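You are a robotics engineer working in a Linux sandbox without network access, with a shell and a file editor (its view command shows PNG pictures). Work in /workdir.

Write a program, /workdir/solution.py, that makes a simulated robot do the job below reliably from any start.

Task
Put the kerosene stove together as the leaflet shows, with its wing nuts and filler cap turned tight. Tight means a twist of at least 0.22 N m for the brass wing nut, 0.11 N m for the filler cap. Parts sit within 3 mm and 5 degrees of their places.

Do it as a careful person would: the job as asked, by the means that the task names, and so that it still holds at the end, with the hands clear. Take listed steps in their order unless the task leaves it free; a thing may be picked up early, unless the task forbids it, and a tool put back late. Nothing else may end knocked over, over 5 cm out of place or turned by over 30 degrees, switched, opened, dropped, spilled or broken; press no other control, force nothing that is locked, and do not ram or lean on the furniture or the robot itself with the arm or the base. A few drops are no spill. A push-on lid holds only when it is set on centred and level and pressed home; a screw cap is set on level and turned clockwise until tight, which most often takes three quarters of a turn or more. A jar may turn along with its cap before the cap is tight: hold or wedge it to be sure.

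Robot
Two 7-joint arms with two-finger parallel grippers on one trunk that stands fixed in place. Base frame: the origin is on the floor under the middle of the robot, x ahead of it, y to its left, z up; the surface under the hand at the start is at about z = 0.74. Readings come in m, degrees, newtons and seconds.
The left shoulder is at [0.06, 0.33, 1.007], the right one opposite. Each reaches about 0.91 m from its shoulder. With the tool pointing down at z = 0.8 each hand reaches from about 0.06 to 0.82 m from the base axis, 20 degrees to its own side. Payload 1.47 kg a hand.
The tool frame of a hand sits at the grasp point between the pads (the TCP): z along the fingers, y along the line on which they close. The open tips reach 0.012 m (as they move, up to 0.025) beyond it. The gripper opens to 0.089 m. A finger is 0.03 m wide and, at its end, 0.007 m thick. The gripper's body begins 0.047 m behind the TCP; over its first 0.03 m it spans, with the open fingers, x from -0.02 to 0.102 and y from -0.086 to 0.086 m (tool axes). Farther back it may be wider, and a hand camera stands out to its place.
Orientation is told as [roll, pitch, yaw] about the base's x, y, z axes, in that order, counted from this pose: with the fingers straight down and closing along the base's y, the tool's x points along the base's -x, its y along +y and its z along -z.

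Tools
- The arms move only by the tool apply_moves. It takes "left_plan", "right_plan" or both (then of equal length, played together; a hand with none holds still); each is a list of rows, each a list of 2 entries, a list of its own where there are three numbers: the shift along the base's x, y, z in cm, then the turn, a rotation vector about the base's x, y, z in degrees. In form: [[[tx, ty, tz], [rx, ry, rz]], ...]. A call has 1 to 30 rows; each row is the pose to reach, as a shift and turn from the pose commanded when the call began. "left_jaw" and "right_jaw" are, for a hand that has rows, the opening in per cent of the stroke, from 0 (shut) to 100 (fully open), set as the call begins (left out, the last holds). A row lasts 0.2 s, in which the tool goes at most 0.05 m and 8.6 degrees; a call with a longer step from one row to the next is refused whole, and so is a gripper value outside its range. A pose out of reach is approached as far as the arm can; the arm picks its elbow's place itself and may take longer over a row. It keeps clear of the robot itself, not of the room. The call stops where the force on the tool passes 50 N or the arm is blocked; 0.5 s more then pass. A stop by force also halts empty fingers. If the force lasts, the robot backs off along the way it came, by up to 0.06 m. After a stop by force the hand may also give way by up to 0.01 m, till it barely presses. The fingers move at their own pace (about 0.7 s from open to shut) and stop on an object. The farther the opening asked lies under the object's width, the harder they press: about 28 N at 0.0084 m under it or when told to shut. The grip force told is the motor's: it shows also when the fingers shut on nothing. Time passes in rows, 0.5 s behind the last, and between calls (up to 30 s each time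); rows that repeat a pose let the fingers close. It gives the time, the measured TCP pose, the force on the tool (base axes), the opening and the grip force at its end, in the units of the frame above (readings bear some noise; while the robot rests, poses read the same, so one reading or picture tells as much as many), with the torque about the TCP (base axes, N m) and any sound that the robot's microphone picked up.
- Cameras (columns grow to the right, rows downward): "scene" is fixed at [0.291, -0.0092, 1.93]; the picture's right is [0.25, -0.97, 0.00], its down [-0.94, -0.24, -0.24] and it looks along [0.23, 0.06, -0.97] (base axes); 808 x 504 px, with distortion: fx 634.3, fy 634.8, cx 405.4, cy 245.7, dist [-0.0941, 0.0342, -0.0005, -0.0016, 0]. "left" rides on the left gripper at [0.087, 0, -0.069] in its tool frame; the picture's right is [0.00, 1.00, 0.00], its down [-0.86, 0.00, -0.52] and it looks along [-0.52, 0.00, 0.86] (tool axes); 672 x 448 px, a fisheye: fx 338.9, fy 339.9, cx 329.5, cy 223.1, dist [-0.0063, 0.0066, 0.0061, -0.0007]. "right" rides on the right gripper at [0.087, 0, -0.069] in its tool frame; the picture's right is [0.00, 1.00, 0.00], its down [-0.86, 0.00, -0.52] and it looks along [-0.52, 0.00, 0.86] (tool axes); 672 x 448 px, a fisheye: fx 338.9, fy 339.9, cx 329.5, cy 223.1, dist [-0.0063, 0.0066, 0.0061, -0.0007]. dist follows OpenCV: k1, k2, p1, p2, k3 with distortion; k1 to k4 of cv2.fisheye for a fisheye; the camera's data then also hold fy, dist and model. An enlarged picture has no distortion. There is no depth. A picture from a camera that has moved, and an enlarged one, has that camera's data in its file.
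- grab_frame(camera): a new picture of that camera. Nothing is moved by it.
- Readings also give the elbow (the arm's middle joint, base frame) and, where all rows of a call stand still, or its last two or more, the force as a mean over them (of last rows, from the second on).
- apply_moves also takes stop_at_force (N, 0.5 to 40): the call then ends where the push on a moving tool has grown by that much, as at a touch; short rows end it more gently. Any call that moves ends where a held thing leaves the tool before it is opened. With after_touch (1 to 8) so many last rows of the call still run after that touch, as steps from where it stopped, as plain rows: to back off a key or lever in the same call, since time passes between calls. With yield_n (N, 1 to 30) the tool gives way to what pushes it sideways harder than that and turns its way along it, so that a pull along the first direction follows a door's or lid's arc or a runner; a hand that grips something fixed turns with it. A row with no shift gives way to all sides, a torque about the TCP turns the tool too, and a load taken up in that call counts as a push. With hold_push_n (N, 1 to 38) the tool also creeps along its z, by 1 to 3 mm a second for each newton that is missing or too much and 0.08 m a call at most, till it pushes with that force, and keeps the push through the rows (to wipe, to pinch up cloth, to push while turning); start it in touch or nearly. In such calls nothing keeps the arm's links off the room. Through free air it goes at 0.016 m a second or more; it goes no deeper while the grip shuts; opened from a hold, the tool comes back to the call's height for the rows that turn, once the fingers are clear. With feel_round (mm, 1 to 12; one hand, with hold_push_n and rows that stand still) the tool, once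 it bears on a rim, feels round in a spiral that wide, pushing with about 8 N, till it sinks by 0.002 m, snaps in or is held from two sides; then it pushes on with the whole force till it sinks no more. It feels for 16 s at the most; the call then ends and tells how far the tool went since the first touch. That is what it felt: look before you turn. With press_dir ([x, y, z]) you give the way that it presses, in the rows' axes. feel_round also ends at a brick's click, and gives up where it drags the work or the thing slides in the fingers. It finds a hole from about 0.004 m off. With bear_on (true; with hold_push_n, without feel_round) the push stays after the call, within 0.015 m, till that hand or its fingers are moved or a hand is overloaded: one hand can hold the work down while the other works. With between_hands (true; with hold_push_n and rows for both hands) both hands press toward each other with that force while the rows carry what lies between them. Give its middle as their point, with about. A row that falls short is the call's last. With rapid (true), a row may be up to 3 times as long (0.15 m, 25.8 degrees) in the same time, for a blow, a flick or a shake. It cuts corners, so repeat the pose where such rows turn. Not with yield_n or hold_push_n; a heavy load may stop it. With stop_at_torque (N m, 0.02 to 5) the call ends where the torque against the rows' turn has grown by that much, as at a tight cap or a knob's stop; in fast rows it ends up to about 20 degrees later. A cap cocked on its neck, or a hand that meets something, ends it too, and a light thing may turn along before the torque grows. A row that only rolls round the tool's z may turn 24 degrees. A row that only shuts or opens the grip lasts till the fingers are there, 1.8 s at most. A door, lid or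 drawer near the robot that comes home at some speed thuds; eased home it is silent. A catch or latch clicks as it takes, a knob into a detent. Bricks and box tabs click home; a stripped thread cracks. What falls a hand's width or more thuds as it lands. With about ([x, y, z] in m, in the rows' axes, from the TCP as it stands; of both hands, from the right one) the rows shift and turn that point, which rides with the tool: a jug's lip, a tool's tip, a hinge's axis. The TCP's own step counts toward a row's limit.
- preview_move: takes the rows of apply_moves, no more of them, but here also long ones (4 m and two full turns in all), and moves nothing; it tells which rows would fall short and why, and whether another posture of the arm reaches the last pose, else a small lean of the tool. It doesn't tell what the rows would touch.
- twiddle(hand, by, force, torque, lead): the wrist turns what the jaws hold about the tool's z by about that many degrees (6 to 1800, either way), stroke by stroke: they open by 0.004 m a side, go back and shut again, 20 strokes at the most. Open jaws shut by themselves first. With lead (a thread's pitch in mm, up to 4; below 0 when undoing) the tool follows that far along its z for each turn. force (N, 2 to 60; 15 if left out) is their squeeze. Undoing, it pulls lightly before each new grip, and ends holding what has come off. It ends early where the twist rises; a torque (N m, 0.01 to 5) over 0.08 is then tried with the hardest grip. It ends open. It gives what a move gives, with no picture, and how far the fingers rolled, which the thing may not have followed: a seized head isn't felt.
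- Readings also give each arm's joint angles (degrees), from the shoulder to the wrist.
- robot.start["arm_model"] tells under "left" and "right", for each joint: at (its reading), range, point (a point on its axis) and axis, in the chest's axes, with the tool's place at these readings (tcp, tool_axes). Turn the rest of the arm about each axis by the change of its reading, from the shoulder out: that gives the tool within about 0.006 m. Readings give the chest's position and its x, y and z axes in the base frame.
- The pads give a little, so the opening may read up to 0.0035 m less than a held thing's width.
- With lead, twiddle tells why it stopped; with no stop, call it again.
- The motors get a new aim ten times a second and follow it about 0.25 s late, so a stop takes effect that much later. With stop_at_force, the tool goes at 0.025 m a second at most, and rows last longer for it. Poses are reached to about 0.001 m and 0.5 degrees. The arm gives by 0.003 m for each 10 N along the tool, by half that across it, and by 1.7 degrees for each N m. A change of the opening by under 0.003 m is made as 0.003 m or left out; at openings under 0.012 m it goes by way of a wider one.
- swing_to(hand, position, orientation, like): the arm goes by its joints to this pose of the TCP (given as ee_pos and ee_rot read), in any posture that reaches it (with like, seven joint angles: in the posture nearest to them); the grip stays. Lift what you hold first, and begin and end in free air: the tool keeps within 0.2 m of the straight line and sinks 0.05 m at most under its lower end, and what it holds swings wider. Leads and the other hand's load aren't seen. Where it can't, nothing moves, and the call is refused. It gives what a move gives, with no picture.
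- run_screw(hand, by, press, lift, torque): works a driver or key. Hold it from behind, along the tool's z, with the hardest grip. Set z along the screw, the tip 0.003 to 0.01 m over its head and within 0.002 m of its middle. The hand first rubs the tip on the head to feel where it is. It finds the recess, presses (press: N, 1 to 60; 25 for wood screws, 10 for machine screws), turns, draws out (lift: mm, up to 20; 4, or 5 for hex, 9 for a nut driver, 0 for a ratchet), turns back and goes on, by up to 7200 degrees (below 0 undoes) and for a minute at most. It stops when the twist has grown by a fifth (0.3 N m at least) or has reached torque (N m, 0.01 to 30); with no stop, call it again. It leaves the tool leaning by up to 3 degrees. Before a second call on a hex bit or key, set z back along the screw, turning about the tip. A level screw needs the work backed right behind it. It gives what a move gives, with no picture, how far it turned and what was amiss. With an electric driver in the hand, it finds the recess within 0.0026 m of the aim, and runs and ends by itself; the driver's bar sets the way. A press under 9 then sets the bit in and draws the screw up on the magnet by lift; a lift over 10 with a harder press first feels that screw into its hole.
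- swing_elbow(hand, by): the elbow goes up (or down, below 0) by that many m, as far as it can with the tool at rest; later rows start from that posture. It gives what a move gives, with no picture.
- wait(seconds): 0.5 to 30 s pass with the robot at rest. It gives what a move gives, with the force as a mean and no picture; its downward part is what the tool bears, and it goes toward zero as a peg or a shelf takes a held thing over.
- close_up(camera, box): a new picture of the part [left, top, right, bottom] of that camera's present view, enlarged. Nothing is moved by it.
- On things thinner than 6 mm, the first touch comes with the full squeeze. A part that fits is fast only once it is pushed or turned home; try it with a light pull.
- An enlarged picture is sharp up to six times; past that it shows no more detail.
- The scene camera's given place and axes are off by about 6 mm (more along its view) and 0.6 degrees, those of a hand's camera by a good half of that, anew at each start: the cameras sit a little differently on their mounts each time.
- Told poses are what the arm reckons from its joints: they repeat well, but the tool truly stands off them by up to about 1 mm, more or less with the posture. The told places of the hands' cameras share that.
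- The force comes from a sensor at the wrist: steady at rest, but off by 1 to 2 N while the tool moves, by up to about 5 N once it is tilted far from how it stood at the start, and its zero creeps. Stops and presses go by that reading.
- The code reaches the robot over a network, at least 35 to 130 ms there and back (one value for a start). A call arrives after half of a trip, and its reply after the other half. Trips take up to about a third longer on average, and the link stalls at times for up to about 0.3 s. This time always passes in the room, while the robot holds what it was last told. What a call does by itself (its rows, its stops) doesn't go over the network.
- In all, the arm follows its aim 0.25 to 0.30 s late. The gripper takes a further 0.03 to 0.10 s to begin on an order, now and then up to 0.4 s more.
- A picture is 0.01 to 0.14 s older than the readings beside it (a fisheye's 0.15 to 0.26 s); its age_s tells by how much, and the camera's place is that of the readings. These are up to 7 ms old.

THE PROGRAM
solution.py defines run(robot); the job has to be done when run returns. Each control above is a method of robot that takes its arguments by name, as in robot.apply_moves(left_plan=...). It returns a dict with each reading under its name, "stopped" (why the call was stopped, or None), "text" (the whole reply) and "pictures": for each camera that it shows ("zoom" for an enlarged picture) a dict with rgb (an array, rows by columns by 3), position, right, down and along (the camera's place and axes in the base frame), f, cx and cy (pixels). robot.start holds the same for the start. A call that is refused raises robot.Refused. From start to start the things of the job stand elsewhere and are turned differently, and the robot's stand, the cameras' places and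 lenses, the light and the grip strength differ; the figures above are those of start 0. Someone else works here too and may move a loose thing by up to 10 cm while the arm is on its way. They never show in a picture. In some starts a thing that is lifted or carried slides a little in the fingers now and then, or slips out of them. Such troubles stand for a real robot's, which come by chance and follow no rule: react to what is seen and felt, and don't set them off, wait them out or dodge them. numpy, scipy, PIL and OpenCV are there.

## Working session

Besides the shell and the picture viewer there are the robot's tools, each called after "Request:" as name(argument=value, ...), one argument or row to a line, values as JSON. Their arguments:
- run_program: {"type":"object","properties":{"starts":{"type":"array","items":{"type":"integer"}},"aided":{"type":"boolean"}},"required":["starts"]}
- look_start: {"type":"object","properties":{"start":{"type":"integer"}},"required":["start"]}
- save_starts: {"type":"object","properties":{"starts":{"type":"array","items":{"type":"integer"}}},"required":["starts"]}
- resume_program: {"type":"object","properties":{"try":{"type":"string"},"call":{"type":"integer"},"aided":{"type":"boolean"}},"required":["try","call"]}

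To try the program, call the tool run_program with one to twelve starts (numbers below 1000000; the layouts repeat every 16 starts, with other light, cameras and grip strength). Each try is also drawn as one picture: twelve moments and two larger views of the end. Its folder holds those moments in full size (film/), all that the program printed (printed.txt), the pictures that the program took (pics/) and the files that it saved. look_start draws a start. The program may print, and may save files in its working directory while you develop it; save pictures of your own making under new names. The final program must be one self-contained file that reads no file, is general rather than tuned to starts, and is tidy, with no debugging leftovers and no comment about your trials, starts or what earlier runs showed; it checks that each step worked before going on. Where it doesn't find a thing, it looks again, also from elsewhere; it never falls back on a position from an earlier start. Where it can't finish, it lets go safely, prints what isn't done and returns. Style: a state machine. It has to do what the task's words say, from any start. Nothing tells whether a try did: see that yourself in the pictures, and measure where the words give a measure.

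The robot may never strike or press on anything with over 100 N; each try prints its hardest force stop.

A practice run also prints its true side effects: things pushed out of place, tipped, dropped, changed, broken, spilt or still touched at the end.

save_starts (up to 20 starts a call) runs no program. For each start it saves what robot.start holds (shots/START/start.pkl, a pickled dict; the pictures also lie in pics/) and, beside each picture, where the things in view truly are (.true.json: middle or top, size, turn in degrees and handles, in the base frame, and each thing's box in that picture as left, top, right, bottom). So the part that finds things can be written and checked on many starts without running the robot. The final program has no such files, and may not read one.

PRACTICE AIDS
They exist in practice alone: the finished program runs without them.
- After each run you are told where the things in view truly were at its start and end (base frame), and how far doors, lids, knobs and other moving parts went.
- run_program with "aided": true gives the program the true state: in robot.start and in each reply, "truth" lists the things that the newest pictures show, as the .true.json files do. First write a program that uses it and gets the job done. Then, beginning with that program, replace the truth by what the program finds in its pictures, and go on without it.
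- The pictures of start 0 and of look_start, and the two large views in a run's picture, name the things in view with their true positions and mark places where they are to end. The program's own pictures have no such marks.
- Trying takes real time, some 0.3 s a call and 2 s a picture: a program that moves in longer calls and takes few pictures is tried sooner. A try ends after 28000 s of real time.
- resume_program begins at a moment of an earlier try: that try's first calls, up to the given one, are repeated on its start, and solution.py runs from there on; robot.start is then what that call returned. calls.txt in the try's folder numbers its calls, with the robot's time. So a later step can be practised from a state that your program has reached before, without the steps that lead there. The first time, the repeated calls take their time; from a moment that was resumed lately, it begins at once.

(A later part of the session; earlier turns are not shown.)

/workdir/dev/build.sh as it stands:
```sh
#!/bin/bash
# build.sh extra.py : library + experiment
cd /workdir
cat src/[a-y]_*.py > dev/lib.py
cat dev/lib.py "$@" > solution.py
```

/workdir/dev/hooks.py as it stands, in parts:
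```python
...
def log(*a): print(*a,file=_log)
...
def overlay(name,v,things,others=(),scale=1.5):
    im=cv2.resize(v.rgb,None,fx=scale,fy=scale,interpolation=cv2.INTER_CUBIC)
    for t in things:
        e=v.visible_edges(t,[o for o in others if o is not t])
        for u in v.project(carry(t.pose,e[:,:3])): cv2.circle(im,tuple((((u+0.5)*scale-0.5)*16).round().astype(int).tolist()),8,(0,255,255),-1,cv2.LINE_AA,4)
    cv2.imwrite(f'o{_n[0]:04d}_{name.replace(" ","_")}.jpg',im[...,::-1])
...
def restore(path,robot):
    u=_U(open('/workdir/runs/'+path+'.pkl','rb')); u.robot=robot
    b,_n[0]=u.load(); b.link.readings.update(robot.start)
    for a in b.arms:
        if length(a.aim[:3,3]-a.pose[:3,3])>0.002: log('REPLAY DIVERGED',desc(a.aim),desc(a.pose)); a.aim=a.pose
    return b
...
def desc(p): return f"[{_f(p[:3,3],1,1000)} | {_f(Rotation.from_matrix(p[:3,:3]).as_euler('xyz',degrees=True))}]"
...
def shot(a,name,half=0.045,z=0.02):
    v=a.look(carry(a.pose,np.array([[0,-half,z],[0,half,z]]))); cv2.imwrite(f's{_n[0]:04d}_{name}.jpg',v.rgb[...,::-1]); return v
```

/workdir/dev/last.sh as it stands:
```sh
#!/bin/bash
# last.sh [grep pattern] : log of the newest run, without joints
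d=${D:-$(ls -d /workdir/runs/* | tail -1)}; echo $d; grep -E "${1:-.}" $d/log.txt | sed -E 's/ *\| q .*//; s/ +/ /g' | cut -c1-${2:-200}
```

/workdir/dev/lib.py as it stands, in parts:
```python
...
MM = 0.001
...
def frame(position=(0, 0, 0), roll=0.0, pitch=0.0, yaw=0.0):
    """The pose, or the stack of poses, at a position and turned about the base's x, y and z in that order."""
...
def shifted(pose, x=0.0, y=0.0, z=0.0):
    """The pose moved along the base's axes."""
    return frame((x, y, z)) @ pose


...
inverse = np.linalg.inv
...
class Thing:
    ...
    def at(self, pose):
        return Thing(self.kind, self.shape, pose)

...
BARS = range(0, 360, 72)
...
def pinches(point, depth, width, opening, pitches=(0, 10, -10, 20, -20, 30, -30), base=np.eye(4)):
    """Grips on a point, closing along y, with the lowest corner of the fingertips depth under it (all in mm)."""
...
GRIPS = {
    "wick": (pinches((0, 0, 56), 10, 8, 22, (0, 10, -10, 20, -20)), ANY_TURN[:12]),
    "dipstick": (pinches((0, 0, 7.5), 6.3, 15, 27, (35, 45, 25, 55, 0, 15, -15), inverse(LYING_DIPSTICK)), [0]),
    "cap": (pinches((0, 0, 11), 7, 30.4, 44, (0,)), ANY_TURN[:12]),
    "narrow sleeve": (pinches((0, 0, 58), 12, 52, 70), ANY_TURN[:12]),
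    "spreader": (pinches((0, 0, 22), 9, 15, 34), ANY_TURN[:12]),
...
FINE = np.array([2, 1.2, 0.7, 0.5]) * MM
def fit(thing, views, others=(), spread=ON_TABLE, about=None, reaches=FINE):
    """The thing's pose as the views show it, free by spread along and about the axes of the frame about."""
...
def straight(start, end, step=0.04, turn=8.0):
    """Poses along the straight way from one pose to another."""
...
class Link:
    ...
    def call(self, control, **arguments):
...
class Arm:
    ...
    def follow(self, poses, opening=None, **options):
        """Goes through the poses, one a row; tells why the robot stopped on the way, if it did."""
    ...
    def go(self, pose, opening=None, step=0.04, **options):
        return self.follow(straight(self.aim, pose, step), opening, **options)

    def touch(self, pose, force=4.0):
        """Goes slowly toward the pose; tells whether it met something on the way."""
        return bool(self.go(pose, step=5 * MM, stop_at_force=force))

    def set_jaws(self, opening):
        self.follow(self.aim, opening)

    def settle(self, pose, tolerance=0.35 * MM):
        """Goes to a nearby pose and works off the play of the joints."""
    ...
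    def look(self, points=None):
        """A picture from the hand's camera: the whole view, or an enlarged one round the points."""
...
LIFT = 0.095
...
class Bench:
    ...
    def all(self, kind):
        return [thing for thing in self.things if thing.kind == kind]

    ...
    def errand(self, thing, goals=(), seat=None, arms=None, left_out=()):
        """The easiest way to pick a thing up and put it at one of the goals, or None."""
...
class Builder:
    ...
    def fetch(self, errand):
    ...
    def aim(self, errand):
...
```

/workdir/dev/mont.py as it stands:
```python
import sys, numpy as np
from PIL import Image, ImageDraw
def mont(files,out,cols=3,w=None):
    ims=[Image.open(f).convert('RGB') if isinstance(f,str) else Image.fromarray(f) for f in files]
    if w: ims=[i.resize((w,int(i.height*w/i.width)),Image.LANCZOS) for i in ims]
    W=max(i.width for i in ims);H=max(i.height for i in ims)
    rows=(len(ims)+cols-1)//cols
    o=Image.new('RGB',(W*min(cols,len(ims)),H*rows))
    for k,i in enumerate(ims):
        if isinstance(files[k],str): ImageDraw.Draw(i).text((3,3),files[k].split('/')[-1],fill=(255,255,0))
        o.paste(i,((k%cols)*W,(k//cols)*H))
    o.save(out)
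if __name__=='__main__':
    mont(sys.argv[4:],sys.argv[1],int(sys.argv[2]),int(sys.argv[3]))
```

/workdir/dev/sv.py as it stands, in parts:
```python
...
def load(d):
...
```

```bash
cd /workdir && dev/last.sh . 150 | sed -n '22,140p'; ls runs/026_start0
```

```text
#65 t109 l3 P627.7,118.3,1021.3 R-1.6,-0.1,46.4 F-0.1,0.1,-0.2 T-0.01,-0.01,-0.01 w65.9/0
 seated [-0.5,-0.2,-0.5 | 0.2,0.2,0.3] M(0.74,328)
PLAN nut left 2.624829329071721 [ 0.0001 0.0003 36.6994] [ 0.0077 0.0174 136.1358]
#67 t113 l12 jaw=29.2 P366.0,89.9,862.7 R-0.4,-0.1,36.9 F-0.1,0.3,0.1 T-0.03,-0.01,0.00 w25.9/0
 found nut [366.4,88.7,740.0 | -0.0,0.0,38.7] moved [-0.4 -0.6 0. ] M(0.79,129)
#69 t114 l1 P366.5,88.8,862.9 R-0.4,-0.1,38.4 F-0.1,0.2,-0.1 T-0.02,-0.01,0.00 w25.9/0
#70 t118 l19 force=4 P366.1,88.3,767.9 R-0.4,-0.1,38.4 F0.0,0.0,-0.1 T0.00,0.00,0.00 w25.9/0
#71 t120 l1 jaw=0 P366.1,88.4,768.0 R-0.4,-0.1,38.4 F-0.1,0.2,-0.1 T-0.01,-0.01,0.00 w14.4/28
#72 t121 l5 P365.2,88.9,863.5 R-0.5,-0.1,38.4 F-0.3,0.6,-0.1 T-0.07,-0.04,0.00 w14.4/28
#73 t126 l19 P495.2,245.7,994.9 R-0.8,-0.1,135.7 F0.1,0.1,-0.1 T-0.01,0.01,0.00 w14.4/28
 in hand [1.9,-0.3,-1.5 | 0.1,-1.9,-0.1] M(0.74,239)
 tank [564.6,180.3,739.7 | 0.0,-0.0,-74.1] M(0.81,446)
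#76 t127 l1 P493.7,248.8,983.8 R-0.5,1.8,135.7 F-0.1,0.4,-0.5 T-0.06,-0.01,0.00 w14.4/28
#77 t128 l1 P493.7,248.5,982.8 R-0.5,1.8,135.7 F0.0,0.2,-0.4 T-0.02,0.00,0.00 w14.4/28
#78 t129 l6 force=4 P494.4,247.4,967.2 R-0.5,1.8,135.7 F0.5,0.2,0.3 T-0.03,0.00,-0.01 w14.4/27 the force on the tool changed by as much
 inserted True [ 0.5 -0.8 8.7]
#79 t130 l1 jaw=25.3 P494.2,248.4,967.0 R-0.5,1.8,135.7 F-0.1,-0.1,0.2 T0.03,-0.01,0.01 w22.1/0
#80 t132 l3 P493.9,248.1,1017.3 R-0.5,1.8,135.7 F-0.2,0.1,-0.3 T-0.01,-0.03,0.00 w22.1/0
 seated [-1.0,0.2,0.2 | 0.2,-0.3,-0.6] M(0.54,81)
nut [0.5,-0.2,7.1 | 0.0,-0.5,-149.9] M(0.87,139)
#83 t137 l21 jaw=22.5 P495.1,248.1,1016.8 R-0.3,0.3,-56.9 F-0.4,0.3,-0.1 T-0.03,-0.06,-0.01 w19.2/0
#84 t138 l3 jaw=22.5 P495.1,248.1,1001.2 R-0.4,-0.2,-44.3 F-0.2,0.1,0.2 T0.00,-0.04,0.00 w19.2/0
#85 t140 l5 force=4 P495.2,248.1,978.7 R-0.4,-0.2,-44.3 F-0.1,0.3,0.3 T-0.03,-0.02,0.00 w19.2/0
#86 t141 l1 jaw=8.99 P495.2,248.2,978.7 R-0.4,-0.2,-44.3 F-0.1,0.2,0.3 T-0.02,-0.02,0.00 w8.3/0
#87 t142 l4 stop_at_force=3 P494.8,248.1,973.0 R-0.4,-0.2,-44.3 F-0.2,0.0,0.5 T-0.03,-0.07,0.01 w8.3/0 the force on the tool changed by as much
stroke 0 height 7.2
#89 t146 l15 torque=0.15 P496.0,246.7,973.9 R-0.1,0.2,149.9 F-0.4,-0.3,-0.2 T-0.03,-0.02,0.03 w9.0/1
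#90 t148 l3 torque=0.15 P495.8,246.5,973.8 R0.0,0.2,125.9 F-0.3,-0.2,-0.2 T-0.04,0.00,0.03 w9.0/1
#91 t150 l10 jaw=44.9 P495.5,246.8,976.4 R0.0,0.2,-85.9 F0.0,-0.1,-0.1 T0.02,0.01,0.00 w39.7/0
#92 t152 l2 jaw=44.9 P495.5,246.8,976.3 R0.0,0.2,-43.8 F-0.2,0.1,0.0 T-0.01,-0.02,-0.01 w39.7/0
#93 t153 l1 jaw=8.99 P495.5,246.8,976.4 R0.0,0.2,-43.9 F-0.2,0.1,0.0 T-0.01,-0.02,-0.01 w7.7/0
#94 t154 l3 stop_at_force=3 P496.0,246.8,972.2 R0.0,0.3,-43.9 F-0.6,0.0,0.7 T0.03,-0.05,0.00 w7.7/0 the force on the tool changed by as much
stroke 1 height 6.4
#95 t158 l15 torque=0.15 P495.4,246.9,973.2 R0.3,-0.2,149.6 F-0.2,0.1,-0.3 T-0.03,-0.02,0.03 w8.0/1
#96 t159 l3 torque=0.15 P495.3,246.8,973.6 R0.3,-0.2,126.1 F-0.3,0.0,-1.3 T0.02,-0.03,0.03 w8.0/0
#97 t162 l10 jaw=44.9 P495.5,247.0,976.0 R0.2,-0.2,-86.2 F0.0,-0.1,-0.7 T0.01,0.00,0.00 w39.7/0
#98 t163 l2 jaw=44.9 P495.5,247.0,976.1 R0.2,-0.2,-44.0 F0.0,0.1,-0.1 T-0.01,0.00,0.00 w39.7/0
#99 t164 l1 jaw=8.99 P495.5,247.0,976.1 R0.2,-0.2,-44.0 F0.0,0.2,-0.2 T-0.02,0.00,0.00 w7.7/0
#100 t165 l3 stop_at_force=3 P495.7,247.1,971.8 R0.2,-0.1,-44.0 F-0.4,0.4,0.0 T-0.03,-0.03,0.01 w7.7/0 the force on the tool changed by as much
stroke 2 height 6.0
#101 t169 l15 torque=0.15 P495.3,246.9,972.9 R-0.2,0.0,149.4 F0.0,-0.4,-0.5 T-0.02,-0.03,0.03 w8.0/1
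#102 t170 l3 torque=0.15 P495.0,247.2,972.9 R-0.1,0.1,126.0 F-0.1,-0.6,-0.2 T-0.01,-0.04,0.03 w8.0/0
#103 t173 l10 jaw=44.9 P494.7,247.7,975.4 R0.1,-0.1,-86.0 F0.0,-0.3,-0.3 T0.06,0.01,-0.01 w40.0/0
#104 t174 l2 jaw=44.9 P494.9,247.1,975.0 R0.1,0.0,-43.9 F0.0,0.3,-0.3 T-0.03,-0.01,0.00 w40.0/0
#105 t175 l1 jaw=8.99 P494.9,247.1,975.0 R0.1,0.0,-44.0 F0.0,0.4,-0.2 T-0.05,-0.01,0.00 w8.0/0
#106 t176 l3 stop_at_force=3 P495.6,247.3,971.4 R0.1,0.0,-44.0 F-0.3,0.1,0.6 T0.00,0.00,-0.01 w8.0/0 the force on the tool changed by as much
stroke 3 height 5.6
#107 t180 l15 torque=0.15 P495.2,246.8,972.5 R0.0,-0.1,149.7 F-0.2,-0.2,-0.3 T0.03,-0.02,0.02 w8.3/2
#108 t181 l3 torque=0.15 P495.2,246.8,972.4 R0.0,0.0,126.0 F-0.1,-0.2,-0.3 T0.00,-0.01,0.03 w8.3/1
#109 t184 l10 jaw=44.9 P495.2,247.6,974.9 R0.0,0.0,-86.2 F-0.5,0.1,-0.1 T0.00,-0.07,0.00 w40.3/0
#110 t185 l2 jaw=44.9 P495.2,247.6,974.8 R0.1,0.0,-43.8 F0.0,0.1,-0.4 T0.00,0.00,0.00 w40.3/0
#111 t186 l1 jaw=8.99 P495.1,247.6,974.9 R0.0,0.0,-43.9 F-0.1,0.1,-0.4 T0.00,-0.01,0.00 w8.3/0
#112 t187 l3 stop_at_force=3 P495.9,247.7,970.9 R0.0,0.0,-43.9 F-0.2,0.1,0.3 T0.00,0.01,0.00 w8.3/0 the force on the tool changed by as much
stroke 4 height 5.1
#113 t192 l15 torque=0.15 P494.6,247.0,971.8 R-0.2,0.0,149.4 F0.1,0.3,-0.2 T0.00,-0.03,0.03 w5.8/11
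#114 t193 l3 torque=0.15 P494.7,247.2,971.8 R-0.3,0.0,125.9 F0.2,0.1,-0.1 T0.01,-0.02,-0.01 w5.8/11
#115 t196 l10 jaw=44.9 P494.7,246.3,974.1 R-0.3,0.0,-86.3 F-0.2,0.1,-0.3 T0.00,-0.03,0.00 w40.0/0
#116 t197 l2 jaw=44.9 P494.7,247.1,974.1 R-0.3,0.0,-43.9 F0.0,0.3,-0.4 T-0.04,0.00,0.00 w40.0/0
#117 t198 l1 jaw=8.99 P494.7,247.1,974.0 R-0.3,0.0,-44.5 F-0.2,0.3,-0.4 T-0.03,-0.04,0.00 w8.0/0
#118 t199 l3 stop_at_force=3 P495.0,247.0,970.2 R-0.3,0.1,-44.5 F-0.3,-0.2,0.2 T0.04,-0.04,0.00 w8.0/0 the force on the tool changed by as much
stroke 5 height 4.4
#119 t203 l15 torque=0.15 P495.3,246.7,971.4 R0.0,-0.4,149.8 F-0.4,-0.2,-0.4 T0.02,-0.03,0.03 w8.3/1
#120 t204 l3 torque=0.15 P495.3,246.7,971.3 R0.0,-0.4,126.5 F0.1,0.4,-0.2 T-0.03,-0.01,0.03 w8.3/1
#121 t207 l10 jaw=44.9 P495.4,247.2,973.4 R0.0,-0.4,-85.7 F-0.3,0.1,0.0 T-0.01,-0.05,0.00 w40.3/0
#122 t208 l2 jaw=44.9 P495.4,247.2,973.5 R0.1,-0.4,-43.7 F-0.1,0.1,-0.1 T0.00,-0.02,0.00 w40.3/0
#123 t209 l1 jaw=8.99 P495.3,247.2,973.5 R0.1,-0.4,-43.8 F-0.2,0.1,-0.1 T0.00,-0.03,0.00 w9.0/0
#124 t210 l3 stop_at_force=3 P495.4,247.4,969.8 R0.0,-0.3,-43.8 F-0.2,0.0,0.0 T0.02,0.00,0.00 w9.0/0 the force on the tool changed by as much
stroke 6 height 4.0
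#125 t214 l15 torque=0.15 P496.1,246.8,970.9 R0.2,0.1,149.7 F-0.4,0.3,-0.5 T-0.06,-0.03,0.03 w8.3/1
#126 t215 l3 torque=0.15 P496.0,246.6,970.9 R0.2,0.2,125.9 F-0.4,-0.5,-0.1 T0.01,0.00,0.03 w8.3/1
#127 t218 l10 jaw=44.9 P495.7,246.7,973.0 R0.2,0.2,-85.9 F-0.4,0.1,0.0 T-0.01,-0.06,0.00 w40.3/0
#128 t219 l2 jaw=44.9 P495.8,246.9,973.2 R0.3,0.2,-43.8 F-0.1,0.3,-0.3 T-0.03,-0.02,0.00 w40.3/0
#129 t220 l1 jaw=8.99 P495.9,246.9,973.2 R0.3,0.2,-44.0 F-0.3,0.2,-0.5 T-0.02,-0.04,0.00 w9.0/0
#130 t222 l3 stop_at_force=3 P496.2,246.9,969.5 R0.3,0.2,-44.0 F-0.5,0.0,0.4 T0.00,-0.06,0.00 w9.0/0 the force on the tool changed by as much
stroke 7 height 3.7
#131 t225 l15 torque=0.15 P495.5,246.8,970.8 R0.0,0.0,149.6 F0.2,0.1,-0.2 T-0.02,-0.01,0.02 w5.8/10
#132 t226 l3 torque=0.15 P495.4,246.7,970.8 R0.0,0.0,126.0 F-0.3,-0.2,-0.3 T0.03,-0.03,0.00 w5.8/10
#133 t229 l10 jaw=44.9 P495.3,247.1,972.5 R0.1,-0.1,-85.9 F0.0,0.3,-0.5 T-0.04,0.01,0.01 w40.0/0
#134 t230 l2 jaw=44.9 P495.4,247.4,972.4 R0.1,-0.1,-43.8 F-0.1,0.1,-0.1 T0.00,-0.02,0.00 w40.0/0
#135 t231 l1 jaw=8.99 P495.3,247.4,972.4 R0.1,-0.1,-44.0 F-0.2,0.1,-0.1 T-0.01,-0.03,0.01 w8.0/0
#136 t233 l3 stop_at_force=3 P495.5,247.5,968.7 R0.1,0.0,-44.0 F-0.1,0.1,0.3 T0.00,0.01,0.01 w8.0/0 the force on the tool changed by as much
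stroke 8 height 2.9
#137 t236 l15 torque=0.15 P495.1,246.7,970.0 R-0.3,-0.2,149.7 F-0.2,-0.2,-0.8 T-0.02,-0.03,0.04 w8.3/1
#138 t238 l3 torque=0.15 P495.0,246.7,969.9 R-0.3,-0.1,125.9 F-0.1,0.2,-0.4 T-0.02,-0.01,0.04 w8.3/1
#139 t240 l10 jaw=44.9 P495.2,247.0,972.2 R-0.3,-0.2,-86.1 F-0.2,0.1,-0.5 T0.00,-0.03,0.00 w40.3/0
#140 t241 l2 jaw=44.9 P495.2,247.1,972.0 R-0.2,-0.2,-43.8 F-0.3,0.2,-0.3 T-0.02,-0.05,0.00 w40.3/0
#141 t243 l1 jaw=8.99 P495.2,247.1,972.0 R-0.3,-0.2,-43.9 F-0.3,0.2,-0.2 T-0.02,-0.05,0.00 w9.0/0
#142 t244 l2 stop_at_force=3 P495.4,247.1,968.4 R-0.3,-0.1,-43.9 F-0.6,0.1,0.0 T-0.01,-0.08,0.01 w9.0/0 the force on the tool changed by as much
stroke 9 height 2.6
#143 t249 l15 torque=0.15 P495.3,246.9,969.5 R0.1,0.1,149.7 F0.1,-0.3,-0.5 T0.02,0.03,0.02 w5.8/9
#144 t251 l3 torque=0.15 P495.2,246.9,969.5 R0.1,0.2,125.9 F-0.3,0.6,-0.2 T-0.06,-0.03,0.00 w5.8/10
#145 t253 l10 jaw=44.9 P495.1,247.1,971.5 R0.1,0.1,-86.3 F0.2,0.3,-0.5 T-0.03,0.03,0.00 w40.0/0
#146 t254 l2 jaw=44.9 P495.2,247.0,971.4 R0.1,0.2,-43.9 F0.2,0.5,-0.3 T-0.06,0.02,0.01 w40.0/0
#147 t256 l1 jaw=8.99 P495.1,246.9,971.4 R0.1,0.2,-44.0 F0.0,0.5,-0.2 T-0.06,0.00,0.01 w8.0/0
#148 t257 l2 stop_at_force=3 P495.3,246.8,967.9 R0.1,0.2,-44.0 F-0.3,0.4,-0.2 T-0.04,-0.03,0.01 w8.0/0 the force on the tool changed by as much
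stroke 10 height 2.1
#149 t260 l15 torque=0.15 P495.8,246.9,969.4 R-0.1,-0.1,149.5 F0.2,-1.8,-0.5 T-0.12,-0.01,0.03 w8.3/1
#150 t262 l3 torque=0.15 P495.1,247.2,969.1 R0.0,0.0,125.9 F-0.9,-1.5,-0.4 T-0.08,-0.02,0.04 w8.3/1
#151 t264 l10 jaw=44.9 P495.7,247.0,971.3 R0.1,0.0,-86.3 F-0.2,0.5,-0.2 T-0.05,-0.02,0.01 w40.3/0
#152 t265 l2 jaw=44.9 P495.7,247.2,971.2 R0.1,0.0,-43.9 F0.0,0.4,-0.6 T-0.03,-0.01,0.00 w40.3/0
#153 t266 l1 jaw=8.99 P495.7,247.2,971.2 R0.1,0.0,-43.9 F-0.1,0.5,-0.6 T-0.04,-0.01,0.01 w8.3/0
#154 t268 l2 stop_at_force=3 P495.8,247.3,967.3 R0.1,0.0,-44.0 F0.0,0.4,0.1 T-0.04,0.02,0.01 w8.3/0 the force on the tool changed by as much
stroke 11 height 1.5
#155 t271 l15 torque=0.15 P495.2,247.0,968.3 R0.1,-0.1,149.7 F-0.2,0.3,-0.6 T-0.05,-0.03,0.02 w8.0/1
#156 t273 l3 torque=0.15 P495.2,246.8,968.3 R0.1,-0.1,128.5 F-0.1,0.2,-0.1 T-0.01,-0.01,0.00 w16.0/0 the torque grew by the amount asked; the
#157 t274 l3 P495.2,246.9,968.3 R0.1,-0.1,125.7 F0.2,0.6,0.0 T-0.03,-0.01,0.01 w7.7/0
#158 t276 l3 P495.1,247.0,968.2 R0.1,-0.2,123.1 F-0.1,0.3,-0.2 T0.00,0.04,0.35 w7.0/12
#159 t277 l3 P495.1,247.0,968.2 R0.1,-0.2,120.2 F0.0,0.0,-0.2 T-0.04,0.01,0.36 w7.7/13
#160 t278 l3 P495.1,247.0,968.2 R0.1,-0.2,117.4 F-0.3,-0.1,0.0 T-0.02,-0.03,0.41 w8.0/14
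#161 t280 l3 P495.1,247.0,968.3 R0.1,-0.2,114.3 F-0.2,0.0,-0.2 T-0.04,0.00,0.44 w8.3/15
#162 t281 l3 P495.1,247.0,968.3 R0.1,-0.2,111.3 F-0.2,0.0,-0.1 T-0.05,0.01,0.45 w9.0/16
#163 t282 l3 P495.1,247.1,968.3 R0.2,-0.2,108.4 F-0.3,0.0,0.2 T-0.08,-0.03,0.49 w9.3/17
#164 t284 l3 P495.1,247.3,968.2 R0.2,-0.2,104.6 F-0.3,0.5,-0.3 T-0.04,-0.05,0.01 w10.9/0 the held thing left the tool; the comman
#165 t285 l3 P495.0,247.3,968.2 R0.2,-0.1,101.7 F-0.2,0.3,-0.4 T-0.06,-0.02,0.05 w9.0/2
#166 t287 l3 P495.0,247.4,968.2 R0.2,-0.1,99.2 F-0.4,0.3,-0.3 T-0.13,-0.06,0.51 w9.6/16
#167 t289 l3 P495.0,247.6,968.3 R0.3,-0.1,96.4 F0.3,0.3,-0.3 T-0.11,-0.02,0.50 w10.9/17
#168 t291 l3 P495.0,247.9,968.3 R0.3,0.0,93.4 F-0.1,0.4,-0.1 T-0.07,-0.01,0.50 w12.2/17
#169 t293 l3 P495.1,248.1,968.4 R0.5,-0.1,90.6 F-0.9,3.0,0.1 T-0.03,0.02,0.48 w12.8/17
#170 t294 l3 P495.0,248.3,968.4 R0.2,-0.5,87.3 F-1.6,3.5,0.2 T0.00,-0.02,0.49 w14.1/17
calls.txt
film
film.png
log.txt
o0048_fetch_plate.jpg
o0056_aim_plate.jpg
o0056_aimz_plate.jpg
o0066_seated_plate.jpg
o0068_fetch_nut.jpg
o0075_aim_nut.jpg
o0075_aimz_nut.jpg
o0081_seated_nut.jpg
o0082_nut.jpg
o0177_fetch_pan_ring.jpg
o0185_aim_pan_ring.jpg
o0185_aimz_pan_ring.jpg
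o0196_seated_pan_ring.jpg
pics
printed.txt
s0088_slot.jpg
s0171_tight.jpg
s0193_in.jpg
solution.py
```

```bash
cd /workdir && dev/last.sh . 150 | sed -n '141,200p'; python dev/mont.py v/a.png 3 500 runs/026_start0/{s0088_slot,s0171_tight,o0185_aim_pan_ring,o0185_aimz_pan_ring,s0193_in,o0196_seated_pan_ring}.jpg
```

```text
#172 t297 l2 P495.3,246.8,968.4 R0.4,-0.1,94.8 F0.2,0.5,-0.3 T-0.03,-0.03,0.14 w9.6/4 the held thing left the tool; the comman
#173 t298 l2 stop_at_force=3 P495.2,246.9,968.3 R0.3,-0.1,96.2 F-0.1,0.0,-0.1 T0.04,0.01,0.53 w9.0/16 the force on the tool changed by as much
height 2.4553177779781388
#174 t299 l1 jaw=22.5 P495.1,246.7,968.2 R0.3,-0.1,94.8 F-0.3,0.6,-0.2 T-0.06,-0.04,0.00 w19.5/0
#175 t300 l2 P495.3,247.0,1018.8 R0.2,-0.1,94.9 F0.0,0.3,-0.4 T-0.03,-0.01,0.00 w19.5/0
PLAN pan ring left 0.8236110800813908 [ 0.0072 0.0061 132.1252] [ 0.0239 0.0037 -164.0974]
#176 t303 l13 jaw=24.7 P572.5,-53.6,869.6 R0.1,-0.1,130.8 F-0.1,0.6,-0.5 T-0.08,-0.01,0.00 w22.7/0
 found pan ring [604.0,-91.4,739.8 | 0.0,-0.0,60.1] moved [-1.1 -1.1 -0.1] M(0.72,254)
#178 t304 l1 P571.6,-55.4,870.2 R0.1,-0.1,130.7 F0.1,0.4,-0.5 T-0.04,0.01,0.00 w22.7/0
#179 t305 l1 P571.6,-55.2,870.1 R0.1,-0.1,130.8 F0.0,0.4,-0.5 T-0.04,0.00,0.00 w22.7/0
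#180 t310 l19 force=4 P571.4,-54.6,776.0 R0.0,-0.1,130.8 F-1.1,1.0,3.2 T0.03,0.00,-0.02 w22.7/0
#181 t311 l1 jaw=0 P571.7,-54.9,775.8 R0.1,0.0,130.9 F0.4,-0.7,1.9 T0.02,0.03,0.07 w6.1/28
#182 t312 l5 P571.2,-55.2,870.9 R0.1,-0.3,130.8 F-0.5,0.5,-3.6 T0.03,0.02,0.00 w6.1/28
#183 t316 l14 P513.5,168.0,1000.5 R0.0,-0.4,-166.6 F-11.2,1.2,4.8 T0.08,0.18,0.03 w6.1/28
 in hand [0.0,-0.4,0.3 | 0.2,-0.2,-0.5] M(0.13,55)
 tank [564.1,180.3,739.4 | 0.0,-0.0,-73.8] M(0.68,1043)
#186 t318 l2 P510.1,165.2,975.9 R0.0,-0.7,-166.9 F-16.9,-1.0,7.7 T0.08,0.36,0.26 w6.1/27
#187 t318 l1 P512.9,164.7,977.4 R0.0,-1.0,-167.0 F-19.4,-2.6,8.9 T0.06,0.63,0.19 w6.1/28
#188 t319 l1 P514.6,165.1,978.6 R0.1,-0.8,-167.0 F-20.4,-3.8,11.0 T0.10,0.64,0.25 w6.1/27
#189 t320 l1 P515.7,165.7,979.5 R0.1,-0.7,-167.1 F-21.8,-4.7,13.3 T0.13,0.63,0.24 w6.1/28
#190 t321 l1 P516.0,166.2,979.7 R0.1,-0.7,-167.1 F-21.8,-4.8,13.6 T0.14,0.64,0.22 w6.1/28
#191 t322 l1 P517.7,166.5,980.6 R0.1,-0.7,-167.2 F-22.5,-4.6,14.5 T0.13,0.60,0.19 w6.1/28
#192 t323 l3 force=4 P518.2,167.8,975.9 R-0.1,-0.8,-167.3 F0.0,0.2,-3.5 T-0.03,0.10,0.00 w5.8/27 the force on the tool changed by as much
 inserted True [ 1.3 0.4 13.8]
#194 t324 l1 jaw=15.7 P518.0,167.6,978.2 R-0.1,-0.2,-167.3 F-0.1,0.6,-0.3 T-0.06,-0.01,0.00 w14.1/0
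#195 t325 l3 P518.1,167.8,1027.8 R0.0,-0.2,-167.3 F-0.1,0.6,-0.4 T-0.08,-0.02,0.00 w14.1/0
 seated [0.4,0.6,-0.7 | 0.4,-0.5,-0.0] M(0.15,51)
```

View /workdir/v/a.png

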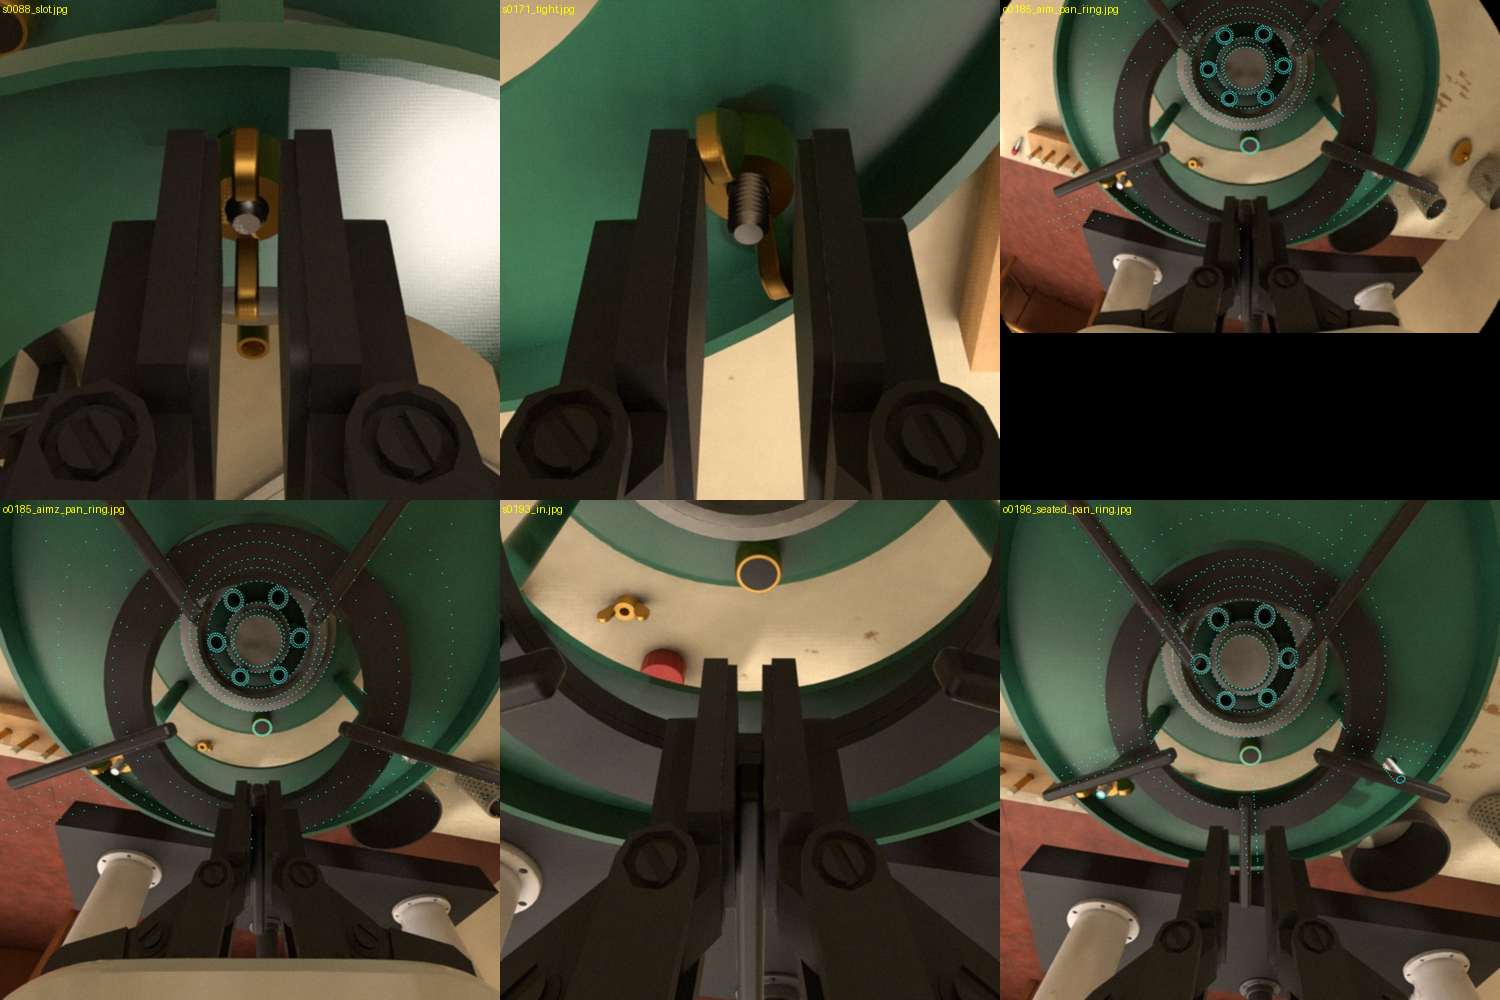

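```bash
cd /workdir && ls runs/026_start0/film runs/026_start0/pics | head -60; python dev/mont.py v/a.png 2 700 $(ls runs/026_start0/film/* | tail -4)
```

```text
runs/026_start0/film:
00_73s.png
01_86s.png
02_100s.png
03_119s.png
04_137s.png
05_158s.png
06_180s.png
07_203s.png
08_226s.png
09_268s.png
10_298s.png
11_326s.png

runs/026_start0/pics:
059_zoom.json
059_zoom.png
061_zoom.json
061_zoom.png
071_left.json
071_left.png
072_zoom.json
072_zoom.png
083_zoom.json
083_zoom.png
086_zoom.json
086_zoom.png
093_left.json
093_left.png
094_zoom.json
094_zoom.png
101_zoom.json
101_zoom.png
102_zoom.json
102_zoom.png
109_zoom.json
109_zoom.png
204_zoom.json
204_zoom.png
211_zoom.json
211_zoom.png
219_left.json
219_left.png
220_zoom.json
220_zoom.png
228_zoom.json
228_zoom.png
231_zoom.json
231_zoom.png
```

View /workdir/v/a.png

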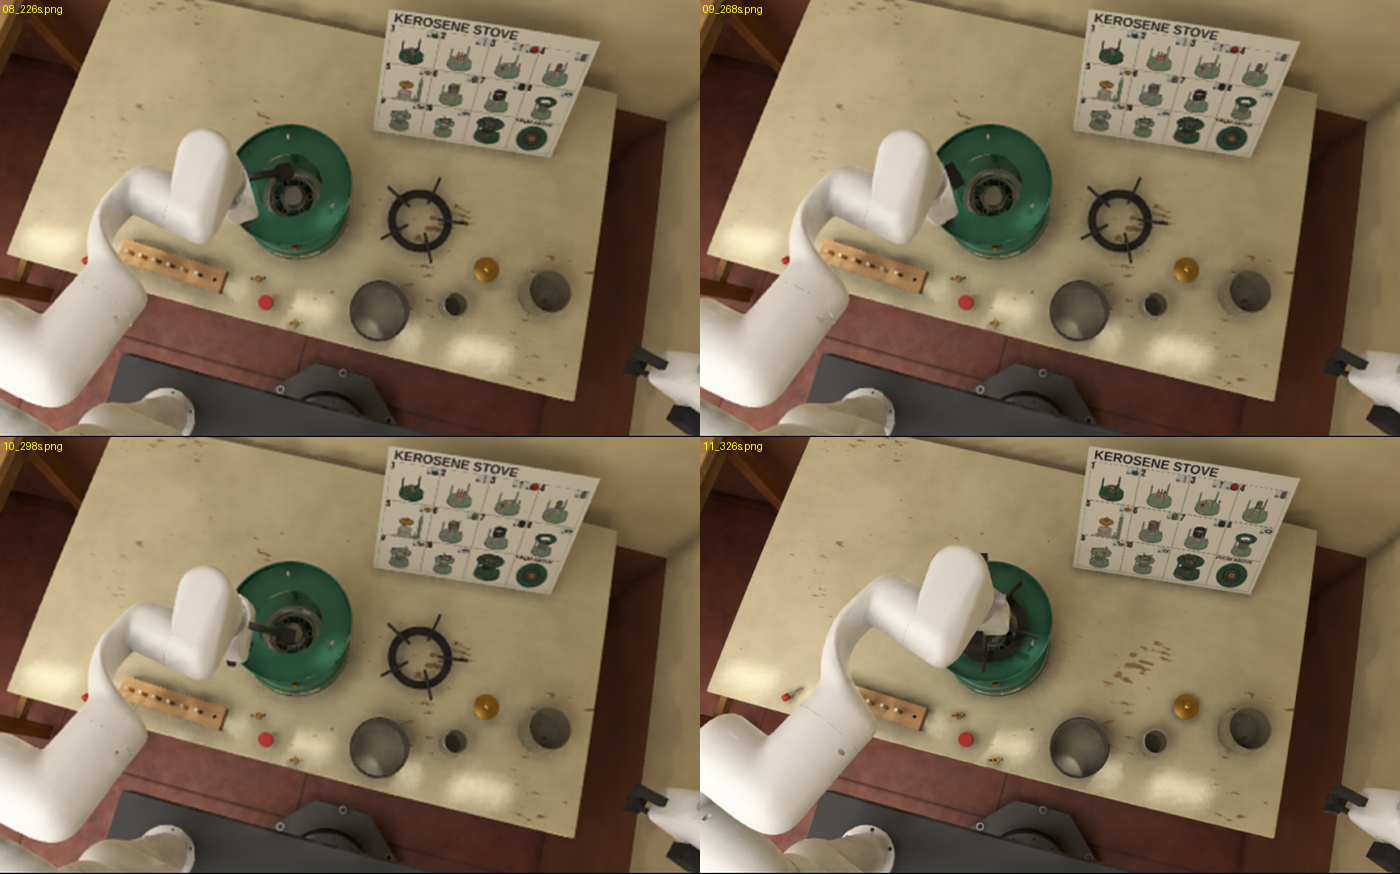

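```bash
cd /workdir && cat > dev/e18.py <<'E'
def run(robot):
    b=restore('017_start0/surveyed',robot); a=b.arms[1]; B=b.bench; th=B.all('pan ring')[0]
    flange=lambda z,roll=0: pinches((0,0,z+1),1,20,34,(0,),frame(yaw=-54)@frame((0,62*MM,0),roll=roll))
    for name,grips in (('flange1',flange(1.5)),('flange3',flange(3)),('bar46',pinches((46,0,36),9,6,22,(0,))),('bar52',pinches((52,0,36),9,6,22,(0,))),('bar46deep',pinches((46,0,36),16,6,22,(0,)))):
        log('==',name)
        GRIPS['pan ring']=(grips,BARS)
        e=B.errand(th,arms=[a]); b.fetch(e)
        goal=th.pose@e.grip.pose
        a.settle(shifted(goal,z=LIFT),0.5*MM); a.go(shifted(goal,z=0.045)); a.touch(goal); a.set_jaws(0); shot(a,name+'_closed')
        z0=a.aim.copy(); held=inverse(a.pose)@th.pose
        def measure(tag):
            v=a.look(); pad=a.pose@frame((0,0,0.018)); best=None
            for r,p in [(0,0),(0,6),(0,-6),(6,0),(-6,0)]:
                t=th.at(pad@frame(roll=r,pitch=p)@inverse(pad)@a.pose@held)
                pose,m=fit(t,[v],[],(2*MM,2*MM,2*MM,5,5,2),pad,np.r_[5*MM,4*MM,3*MM,FINE])
                if best is None or m.count>best[1].count: best=pose,m
            log('  ',tag,desc(inverse(pad)@best[0]@inverse(a.pose@held)@pad),best[1]); overlay(name+tag,v,[th.at(best[0])])
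        a.follow([shifted(z0,z=h*MM) for h in (10,25,45,60,60,60)]); measure('up')
        a.follow([*straight(a.aim,shifted(z0,-0.1,0,0.2)),*straight(shifted(z0,-0.1,0,0.2),shifted(z0,z=0.06))]); b.link.call('wait',seconds=10); measure('later')
        a.touch(shifted(z0,z=0.5*MM),6); a.set_jaws(e.grip.opening); a.go(shifted(a.aim,z=0.09))
E
dev/build.sh dev/hooks.py dev/e18.py
```

```text
(no output)
```

Request:
resume_program(
  try="017_start0",
  call=43,
)

```text
start 0: the program ran to its end; ended at 232 s after 81 calls; force stops 0; side effects: none; picture: runs/027_start0/film.png
truly, at the start (base frame, m): stove tank middle [0.564, 0.18, 0.845], turned -74.0 degrees; stove wick middle [0.374, 0.5, 0.778], turned -93.0 degrees; stove wick middle [0.372, 0.468, 0.778], turned -93.0 degrees; stove wick middle [0.371, 0.436, 0.778], turned -93.0 degrees; stove wick middle [0.369, 0.404, 0.778], turned -93.0 degrees; stove wick middle [0.368, 0.372, 0.778], turned -93.0 degrees; stove wick middle [0.366, 0.34, 0.778], turned -93.0 degrees; fuel dipstick middle [0.347, 0.596, 0.746], turned -128.0 degrees; narrow flame sleeve middle [0.434, -0.197, 0.774], turned -118.0 degrees; flame spreader middle [0.531, -0.257, 0.754], turned 176.0 degrees; wide flame sleeve middle [0.505, -0.381, 0.779], turned 106.0 degrees; stove chimney middle [0.384, -0.048, 0.782], turned -88.0 degrees; stove top plate middle [0.565, 0.492, 0.746], turned 102.0 degrees; pan ring middle [0.605, -0.1, 0.76], turned -84.0 degrees; brass wing nut middle [0.392, 0.222, 0.749], turned -74.0 degrees; brass wing nut middle [0.366, 0.089, 0.749], turned -141.0 degrees
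truly, at the end (base frame, m): stove tank middle [0.564, 0.18, 0.845], turned -74.0 degrees; stove wick middle [0.374, 0.5, 0.778], turned -93.0 degrees; stove wick middle [0.372, 0.468, 0.778], turned -93.0 degrees; stove wick middle [0.371, 0.436, 0.778], turned -93.0 degrees; stove wick middle [0.369, 0.404, 0.778], turned -93.0 degrees; stove wick middle [0.368, 0.372, 0.778], turned -93.0 degrees; stove wick middle [0.366, 0.34, 0.778], turned -93.0 degrees; fuel dipstick middle [0.347, 0.596, 0.746], turned -128.0 degrees; narrow flame sleeve middle [0.434, -0.197, 0.774], turned -118.0 degrees; flame spreader middle [0.531, -0.257, 0.754], turned 176.0 degrees; wide flame sleeve middle [0.505, -0.381, 0.779], turned 106.0 degrees; stove chimney middle [0.384, -0.048, 0.782], turned -88.0 degrees; stove top plate middle [0.565, 0.492, 0.746], turned 102.0 degrees; pan ring middle [0.605, -0.099, 0.76], turned -84.0 degrees; brass wing nut middle [0.392, 0.222, 0.749], turned -74.0 degrees; brass wing nut middle [0.366, 0.089, 0.749], turned -141.0 degrees
```

```bash
cd /workdir && dev/last.sh '==|jaw=0|up \[|later|r6|seconds|found' 150
```

```text
/workdir/runs/027_start0
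== flange1
 found pan ring [603.9,-91.8,740.1 | 0.0,0.0,60.5] moved [-1.2 -1.6 0.1] M(0.60,202)
#50 t90 r1 jaw=0 P645.5,-137.8,766.6 R-0.1,0.0,-137.4 F-0.6,0.2,-0.1 T0.01,0.08,0.02 w18.9/28
#52 t92 r6 P645.7,-138.1,826.5 R0.3,0.0,-137.4 F-0.1,0.1,-3.1 T-0.14,-0.14,0.00 w18.9/28
 up [1.9,0.4,-0.4 | -2.0,1.5,-1.5] M(0.64,132)
#55 t106 r0 seconds=10 P645.4,-137.9,825.7 R0.0,0.0,-137.4 F0.0,0.1,-3.1 T-0.15,-0.14,-0.01 w18.9/28
 later [2.4,0.7,-0.8 | -2.5,1.7,-1.7] M(0.61,125)
== flange3
 found pan ring [605.1,-92.3,740.0 | 0.0,0.1,60.7] moved [ 1.2 -0.4 -0. ] M(0.61,209)
#70 t123 r1 jaw=0 P647.1,-137.9,767.8 R-0.1,0.0,-137.1 F0.0,0.2,-0.1 T-0.01,-0.07,-0.04 w18.9/28
#72 t125 r6 P647.2,-137.8,828.1 R0.3,0.0,-137.1 F-0.1,0.1,-3.2 T-0.15,-0.15,-0.01 w19.2/28
 up [1.6,0.5,-0.9 | -1.9,1.4,-0.8] M(0.61,125)
#75 t139 r0 seconds=10 P646.9,-136.5,828.3 R0.0,0.0,-137.1 F-0.1,0.0,-3.2 T-0.13,-0.15,0.00 w19.2/28
 later [0.7,0.2,0.8 | -4.4,2.1,0.6] M(0.53,117)
== bar46
 found pan ring [606.0,-91.6,740.1 | 0.1,0.0,60.9] moved [0.9 0.7 0.1] M(0.78,277)
#85 t155 r1 jaw=0 P574.8,-57.7,792.0 R0.0,-0.1,132.9 F-0.2,0.3,-0.4 T-0.01,-0.02,-0.03 w6.1/27
#87 t156 r6 P574.6,-57.1,852.2 R-0.1,0.0,132.9 F-0.1,0.2,-0.3 T-0.02,-0.02,-0.01 w0.0/20 the held thing left the tool; the comman
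 up [0.2,0.5,-1.4 | 1.3,-8.4,-0.7] M(0.16,40)
#90 t170 r0 seconds=10 P574.6,-57.8,851.4 R0.0,-0.1,132.9 F-0.1,0.2,-0.1 T-0.02,-0.02,0.00 w0.0/20
 later [-1.6,1.6,0.4 | -4.6,-4.9,0.5] M(0.14,35)
== bar52
 found pan ring [605.3,-90.6,740.3 | 0.1,0.0,60.6] moved [-0.6 1. 0.2] M(0.87,304)
#100 t183 r1 jaw=0 P570.3,-52.8,791.3 R0.1,-0.1,132.8 F-0.3,0.0,0.0 T-0.03,-0.02,-0.06 w6.1/28
#102 t185 r6 P569.7,-52.7,852.0 R0.1,-0.3,132.9 F-0.1,0.2,-3.3 T0.09,0.07,0.00 w6.1/27
 up [0.8,0.3,-0.4 | 0.3,-0.7,0.0] M(0.79,187)
#105 t198 r0 seconds=10 P570.0,-52.9,851.7 R0.3,-0.3,132.7 F-0.1,0.0,-3.3 T0.11,0.09,-0.01 w6.1/28
 later [0.7,0.1,-0.7 | 0.3,-1.1,-0.1] M(0.78,185)
== bar46deep
 found pan ring [605.1,-90.7,740.4 | 0.1,0.0,60.6] moved [-0.3 -0.1 0.1] M(0.85,303)
#115 t211 r1 jaw=0 P574.2,-57.2,785.0 R0.3,0.0,132.7 F-0.2,-0.4,-0.3 T0.03,-0.02,-0.01 w6.1/27
#117 t213 r6 P573.9,-56.9,844.8 R0.3,-0.2,132.7 F-0.2,0.1,-3.1 T0.09,0.06,0.00 w6.1/28
 up [0.5,0.2,-0.2 | 0.0,-2.6,0.1] M(0.75,179)
#120 t227 r0 seconds=10 P574.1,-57.2,844.5 R0.3,-0.2,132.7 F-0.2,0.2,-3.2 T0.08,0.05,0.00 w6.1/28
 later [0.5,0.1,1.4 | -0.1,-8.2,-0.0] M(0.79,200)
```

```bash
cd /workdir && cat dev/sv.py dev/det.py dev/e10.py; ls runs/014_start17; python - <<'E'
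import json,glob
for s in range(16):
    T={}
    for c in ('scene','left','right'):
        for t in json.load(open(f'/workdir/shots/{s}/pics/000_{c}.true.json'))['things']: T[(t['name'],tuple(t['centre']))]=t
    print(s,sorted({(k[0][:12],t['tilt']) for k,t in T.items() if t['tilt']}), len([k for k in T if 'wick' in k[0]]))
import pickle
d=pickle.load(open('/workdir/shots/0/start.pkl','rb'))
print([j['range'] for j in d['arm_model']['left']['joints']] if 'joints' in d['arm_model']['left'] else d['arm_model']['left'].keys())
E
```

```text
import sys; sys.path.insert(0,'/workdir/dev')
from lib import *
import pickle,glob
from mont import mont
np.set_printoptions(precision=4,suppress=True,linewidth=150)
def load(d):
    D=pickle.load(open(d+'/survey.pkl','rb'))
    V=[View(e['pic'],Thing('hand',hand_shape(e['opening']),e['pose']),np.eye(4),None) for e in D]
    for vs in (V[:5],V[5:]):
        w=table_colour(vs)
        for v in vs: v.white=w
    T={}
    for e in D:
        for t in e['truth'] or []: T[(t['name'],tuple(np.round(t['centre'],2)))]=t
    return V,list(T.values())
def draw(v,things,scale=1,others=()):
    im=cv2.resize(v.rgb,None,fx=scale,fy=scale,interpolation=cv2.INTER_CUBIC)
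    for t in things:
        e=v.visible_edges(t,[o for o in others if o is not t])
        for u in v.project(carry(t.pose,e[:,:3])): cv2.circle(im,tuple((((u+0.5)*scale-0.5)*16).round().astype(int).tolist()),8,(0,255,255),-1,cv2.LINE_AA,4)
    return im
if __name__=='__main__':
    ims=[]
    for s,k in zip(range(16,28),(1,6,1,3,2,7,0,8,1,6,2,1)):
        V,T=load(f'runs/014_start{s}'); ims.append(V[k].rgb)
        print(s,[(t['name'][-3:],t['centre'][:2]) for t in T if 'nut' in t['name'] or 'cap' in t['name']])
    print({t['name'] for t in T})
    mont(ims,'v/a.png',3,560)
from sv import *
import time
NAMES={'tank':'tank','plate':'plate','pan ring':'pan ring','chimney':'chimney','wide sleeve':'wide','narrow sleeve':'narrow','spreader':'spreader','rack':'xx','cap':'cap','dipstick':'dipstick','nut':'nut'}
W=((0.18,-0.6),(0.9,0.72))
ims=[]
for s in map(int,sys.argv[1:]):
    V,T=load(glob.glob(f'runs/*_start{s}/survey.pkl')[0][:-11]); t0=time.time()
    (sc,tank),=search('tank',V[:5],[],W)
    for vs in (V[:5],V[5:]):
        p,m,ma=fit_mount(tank,clearest(vs,tank.position+(0,0,.1),[],5),[],np.eye(4))
        for v in vs: v.pose=v.told@m
        if vs[0] is V[0]: tank.pose=p
    things=[]; o=f'{s}'
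    for k in LOOKS:
        n=3 if k=='nut' else 1
        F=search(k,V,things,W,n+1)
        for i,(sc,t) in enumerate(F):
            c=t.position[:2] if k!='dipstick' else carry(t.pose,np.array([[0,0,.0255]]))[0,:2]
            e=min([length(c-tt['centre'][:2]) for tt in T if NAMES[k] in tt['name']]+[.099])
            o+=f' {k[:3]} {sc:.2f}({e*1000:.0f})' if i<n else f'/{sc:.2f}'
        things+=[t for sc,t in F[:n]]
    print(o,round(time.time()-t0))
    ims+=[draw(V[1],things,1.3,things),draw(V[6],things,1.3,things)]
mont(ims[:4],'v/a.png',2)
def run(robot):
    b=Builder(robot); b.survey()
    for t in b.bench.things: log(t.kind,desc(t.pose))
    for a in b.arms: log(desc(a.mount))
    for i in (1,4,6,9): overlay(f'survey{i}',b.views[i],b.bench.things,b.bench.things)
    for i,v in enumerate(b.close): overlay(f'cal{i}',v,[b.bench.tank],scale=1)
    save(b,'surveyed')
calls.txt
film
film.png
pics
printed.txt
solution.py
survey.pkl
0 [('fuel dipstic', 83)] 6
1 [('fuel dipstic', 83)] 6
2 [('fuel dipstic', 78)] 6
3 [('fuel dipstic', 83)] 6
4 [('fuel dipstic', 83)] 6
5 [('fuel dipstic', 83)] 6
6 [('fuel dipstic', 83)] 6
7 [('fuel dipstic', 83)] 6
8 [('fuel dipstic', 83)] 6
9 [('fuel dipstic', 83)] 6
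10 [('fuel dipstic', 82)] 6
11 [('fuel dipstic', 83)] 6
12 [('fuel dipstic', 83)] 6
13 [('fuel dipstic', 83)] 6
14 [('fuel dipstic', 83)] 6
15 [('fuel dipstic', 82)] 6
dict_keys(['at', 'range', 'point', 'axis', 'slides', 'tcp', 'tool_axes'])
```

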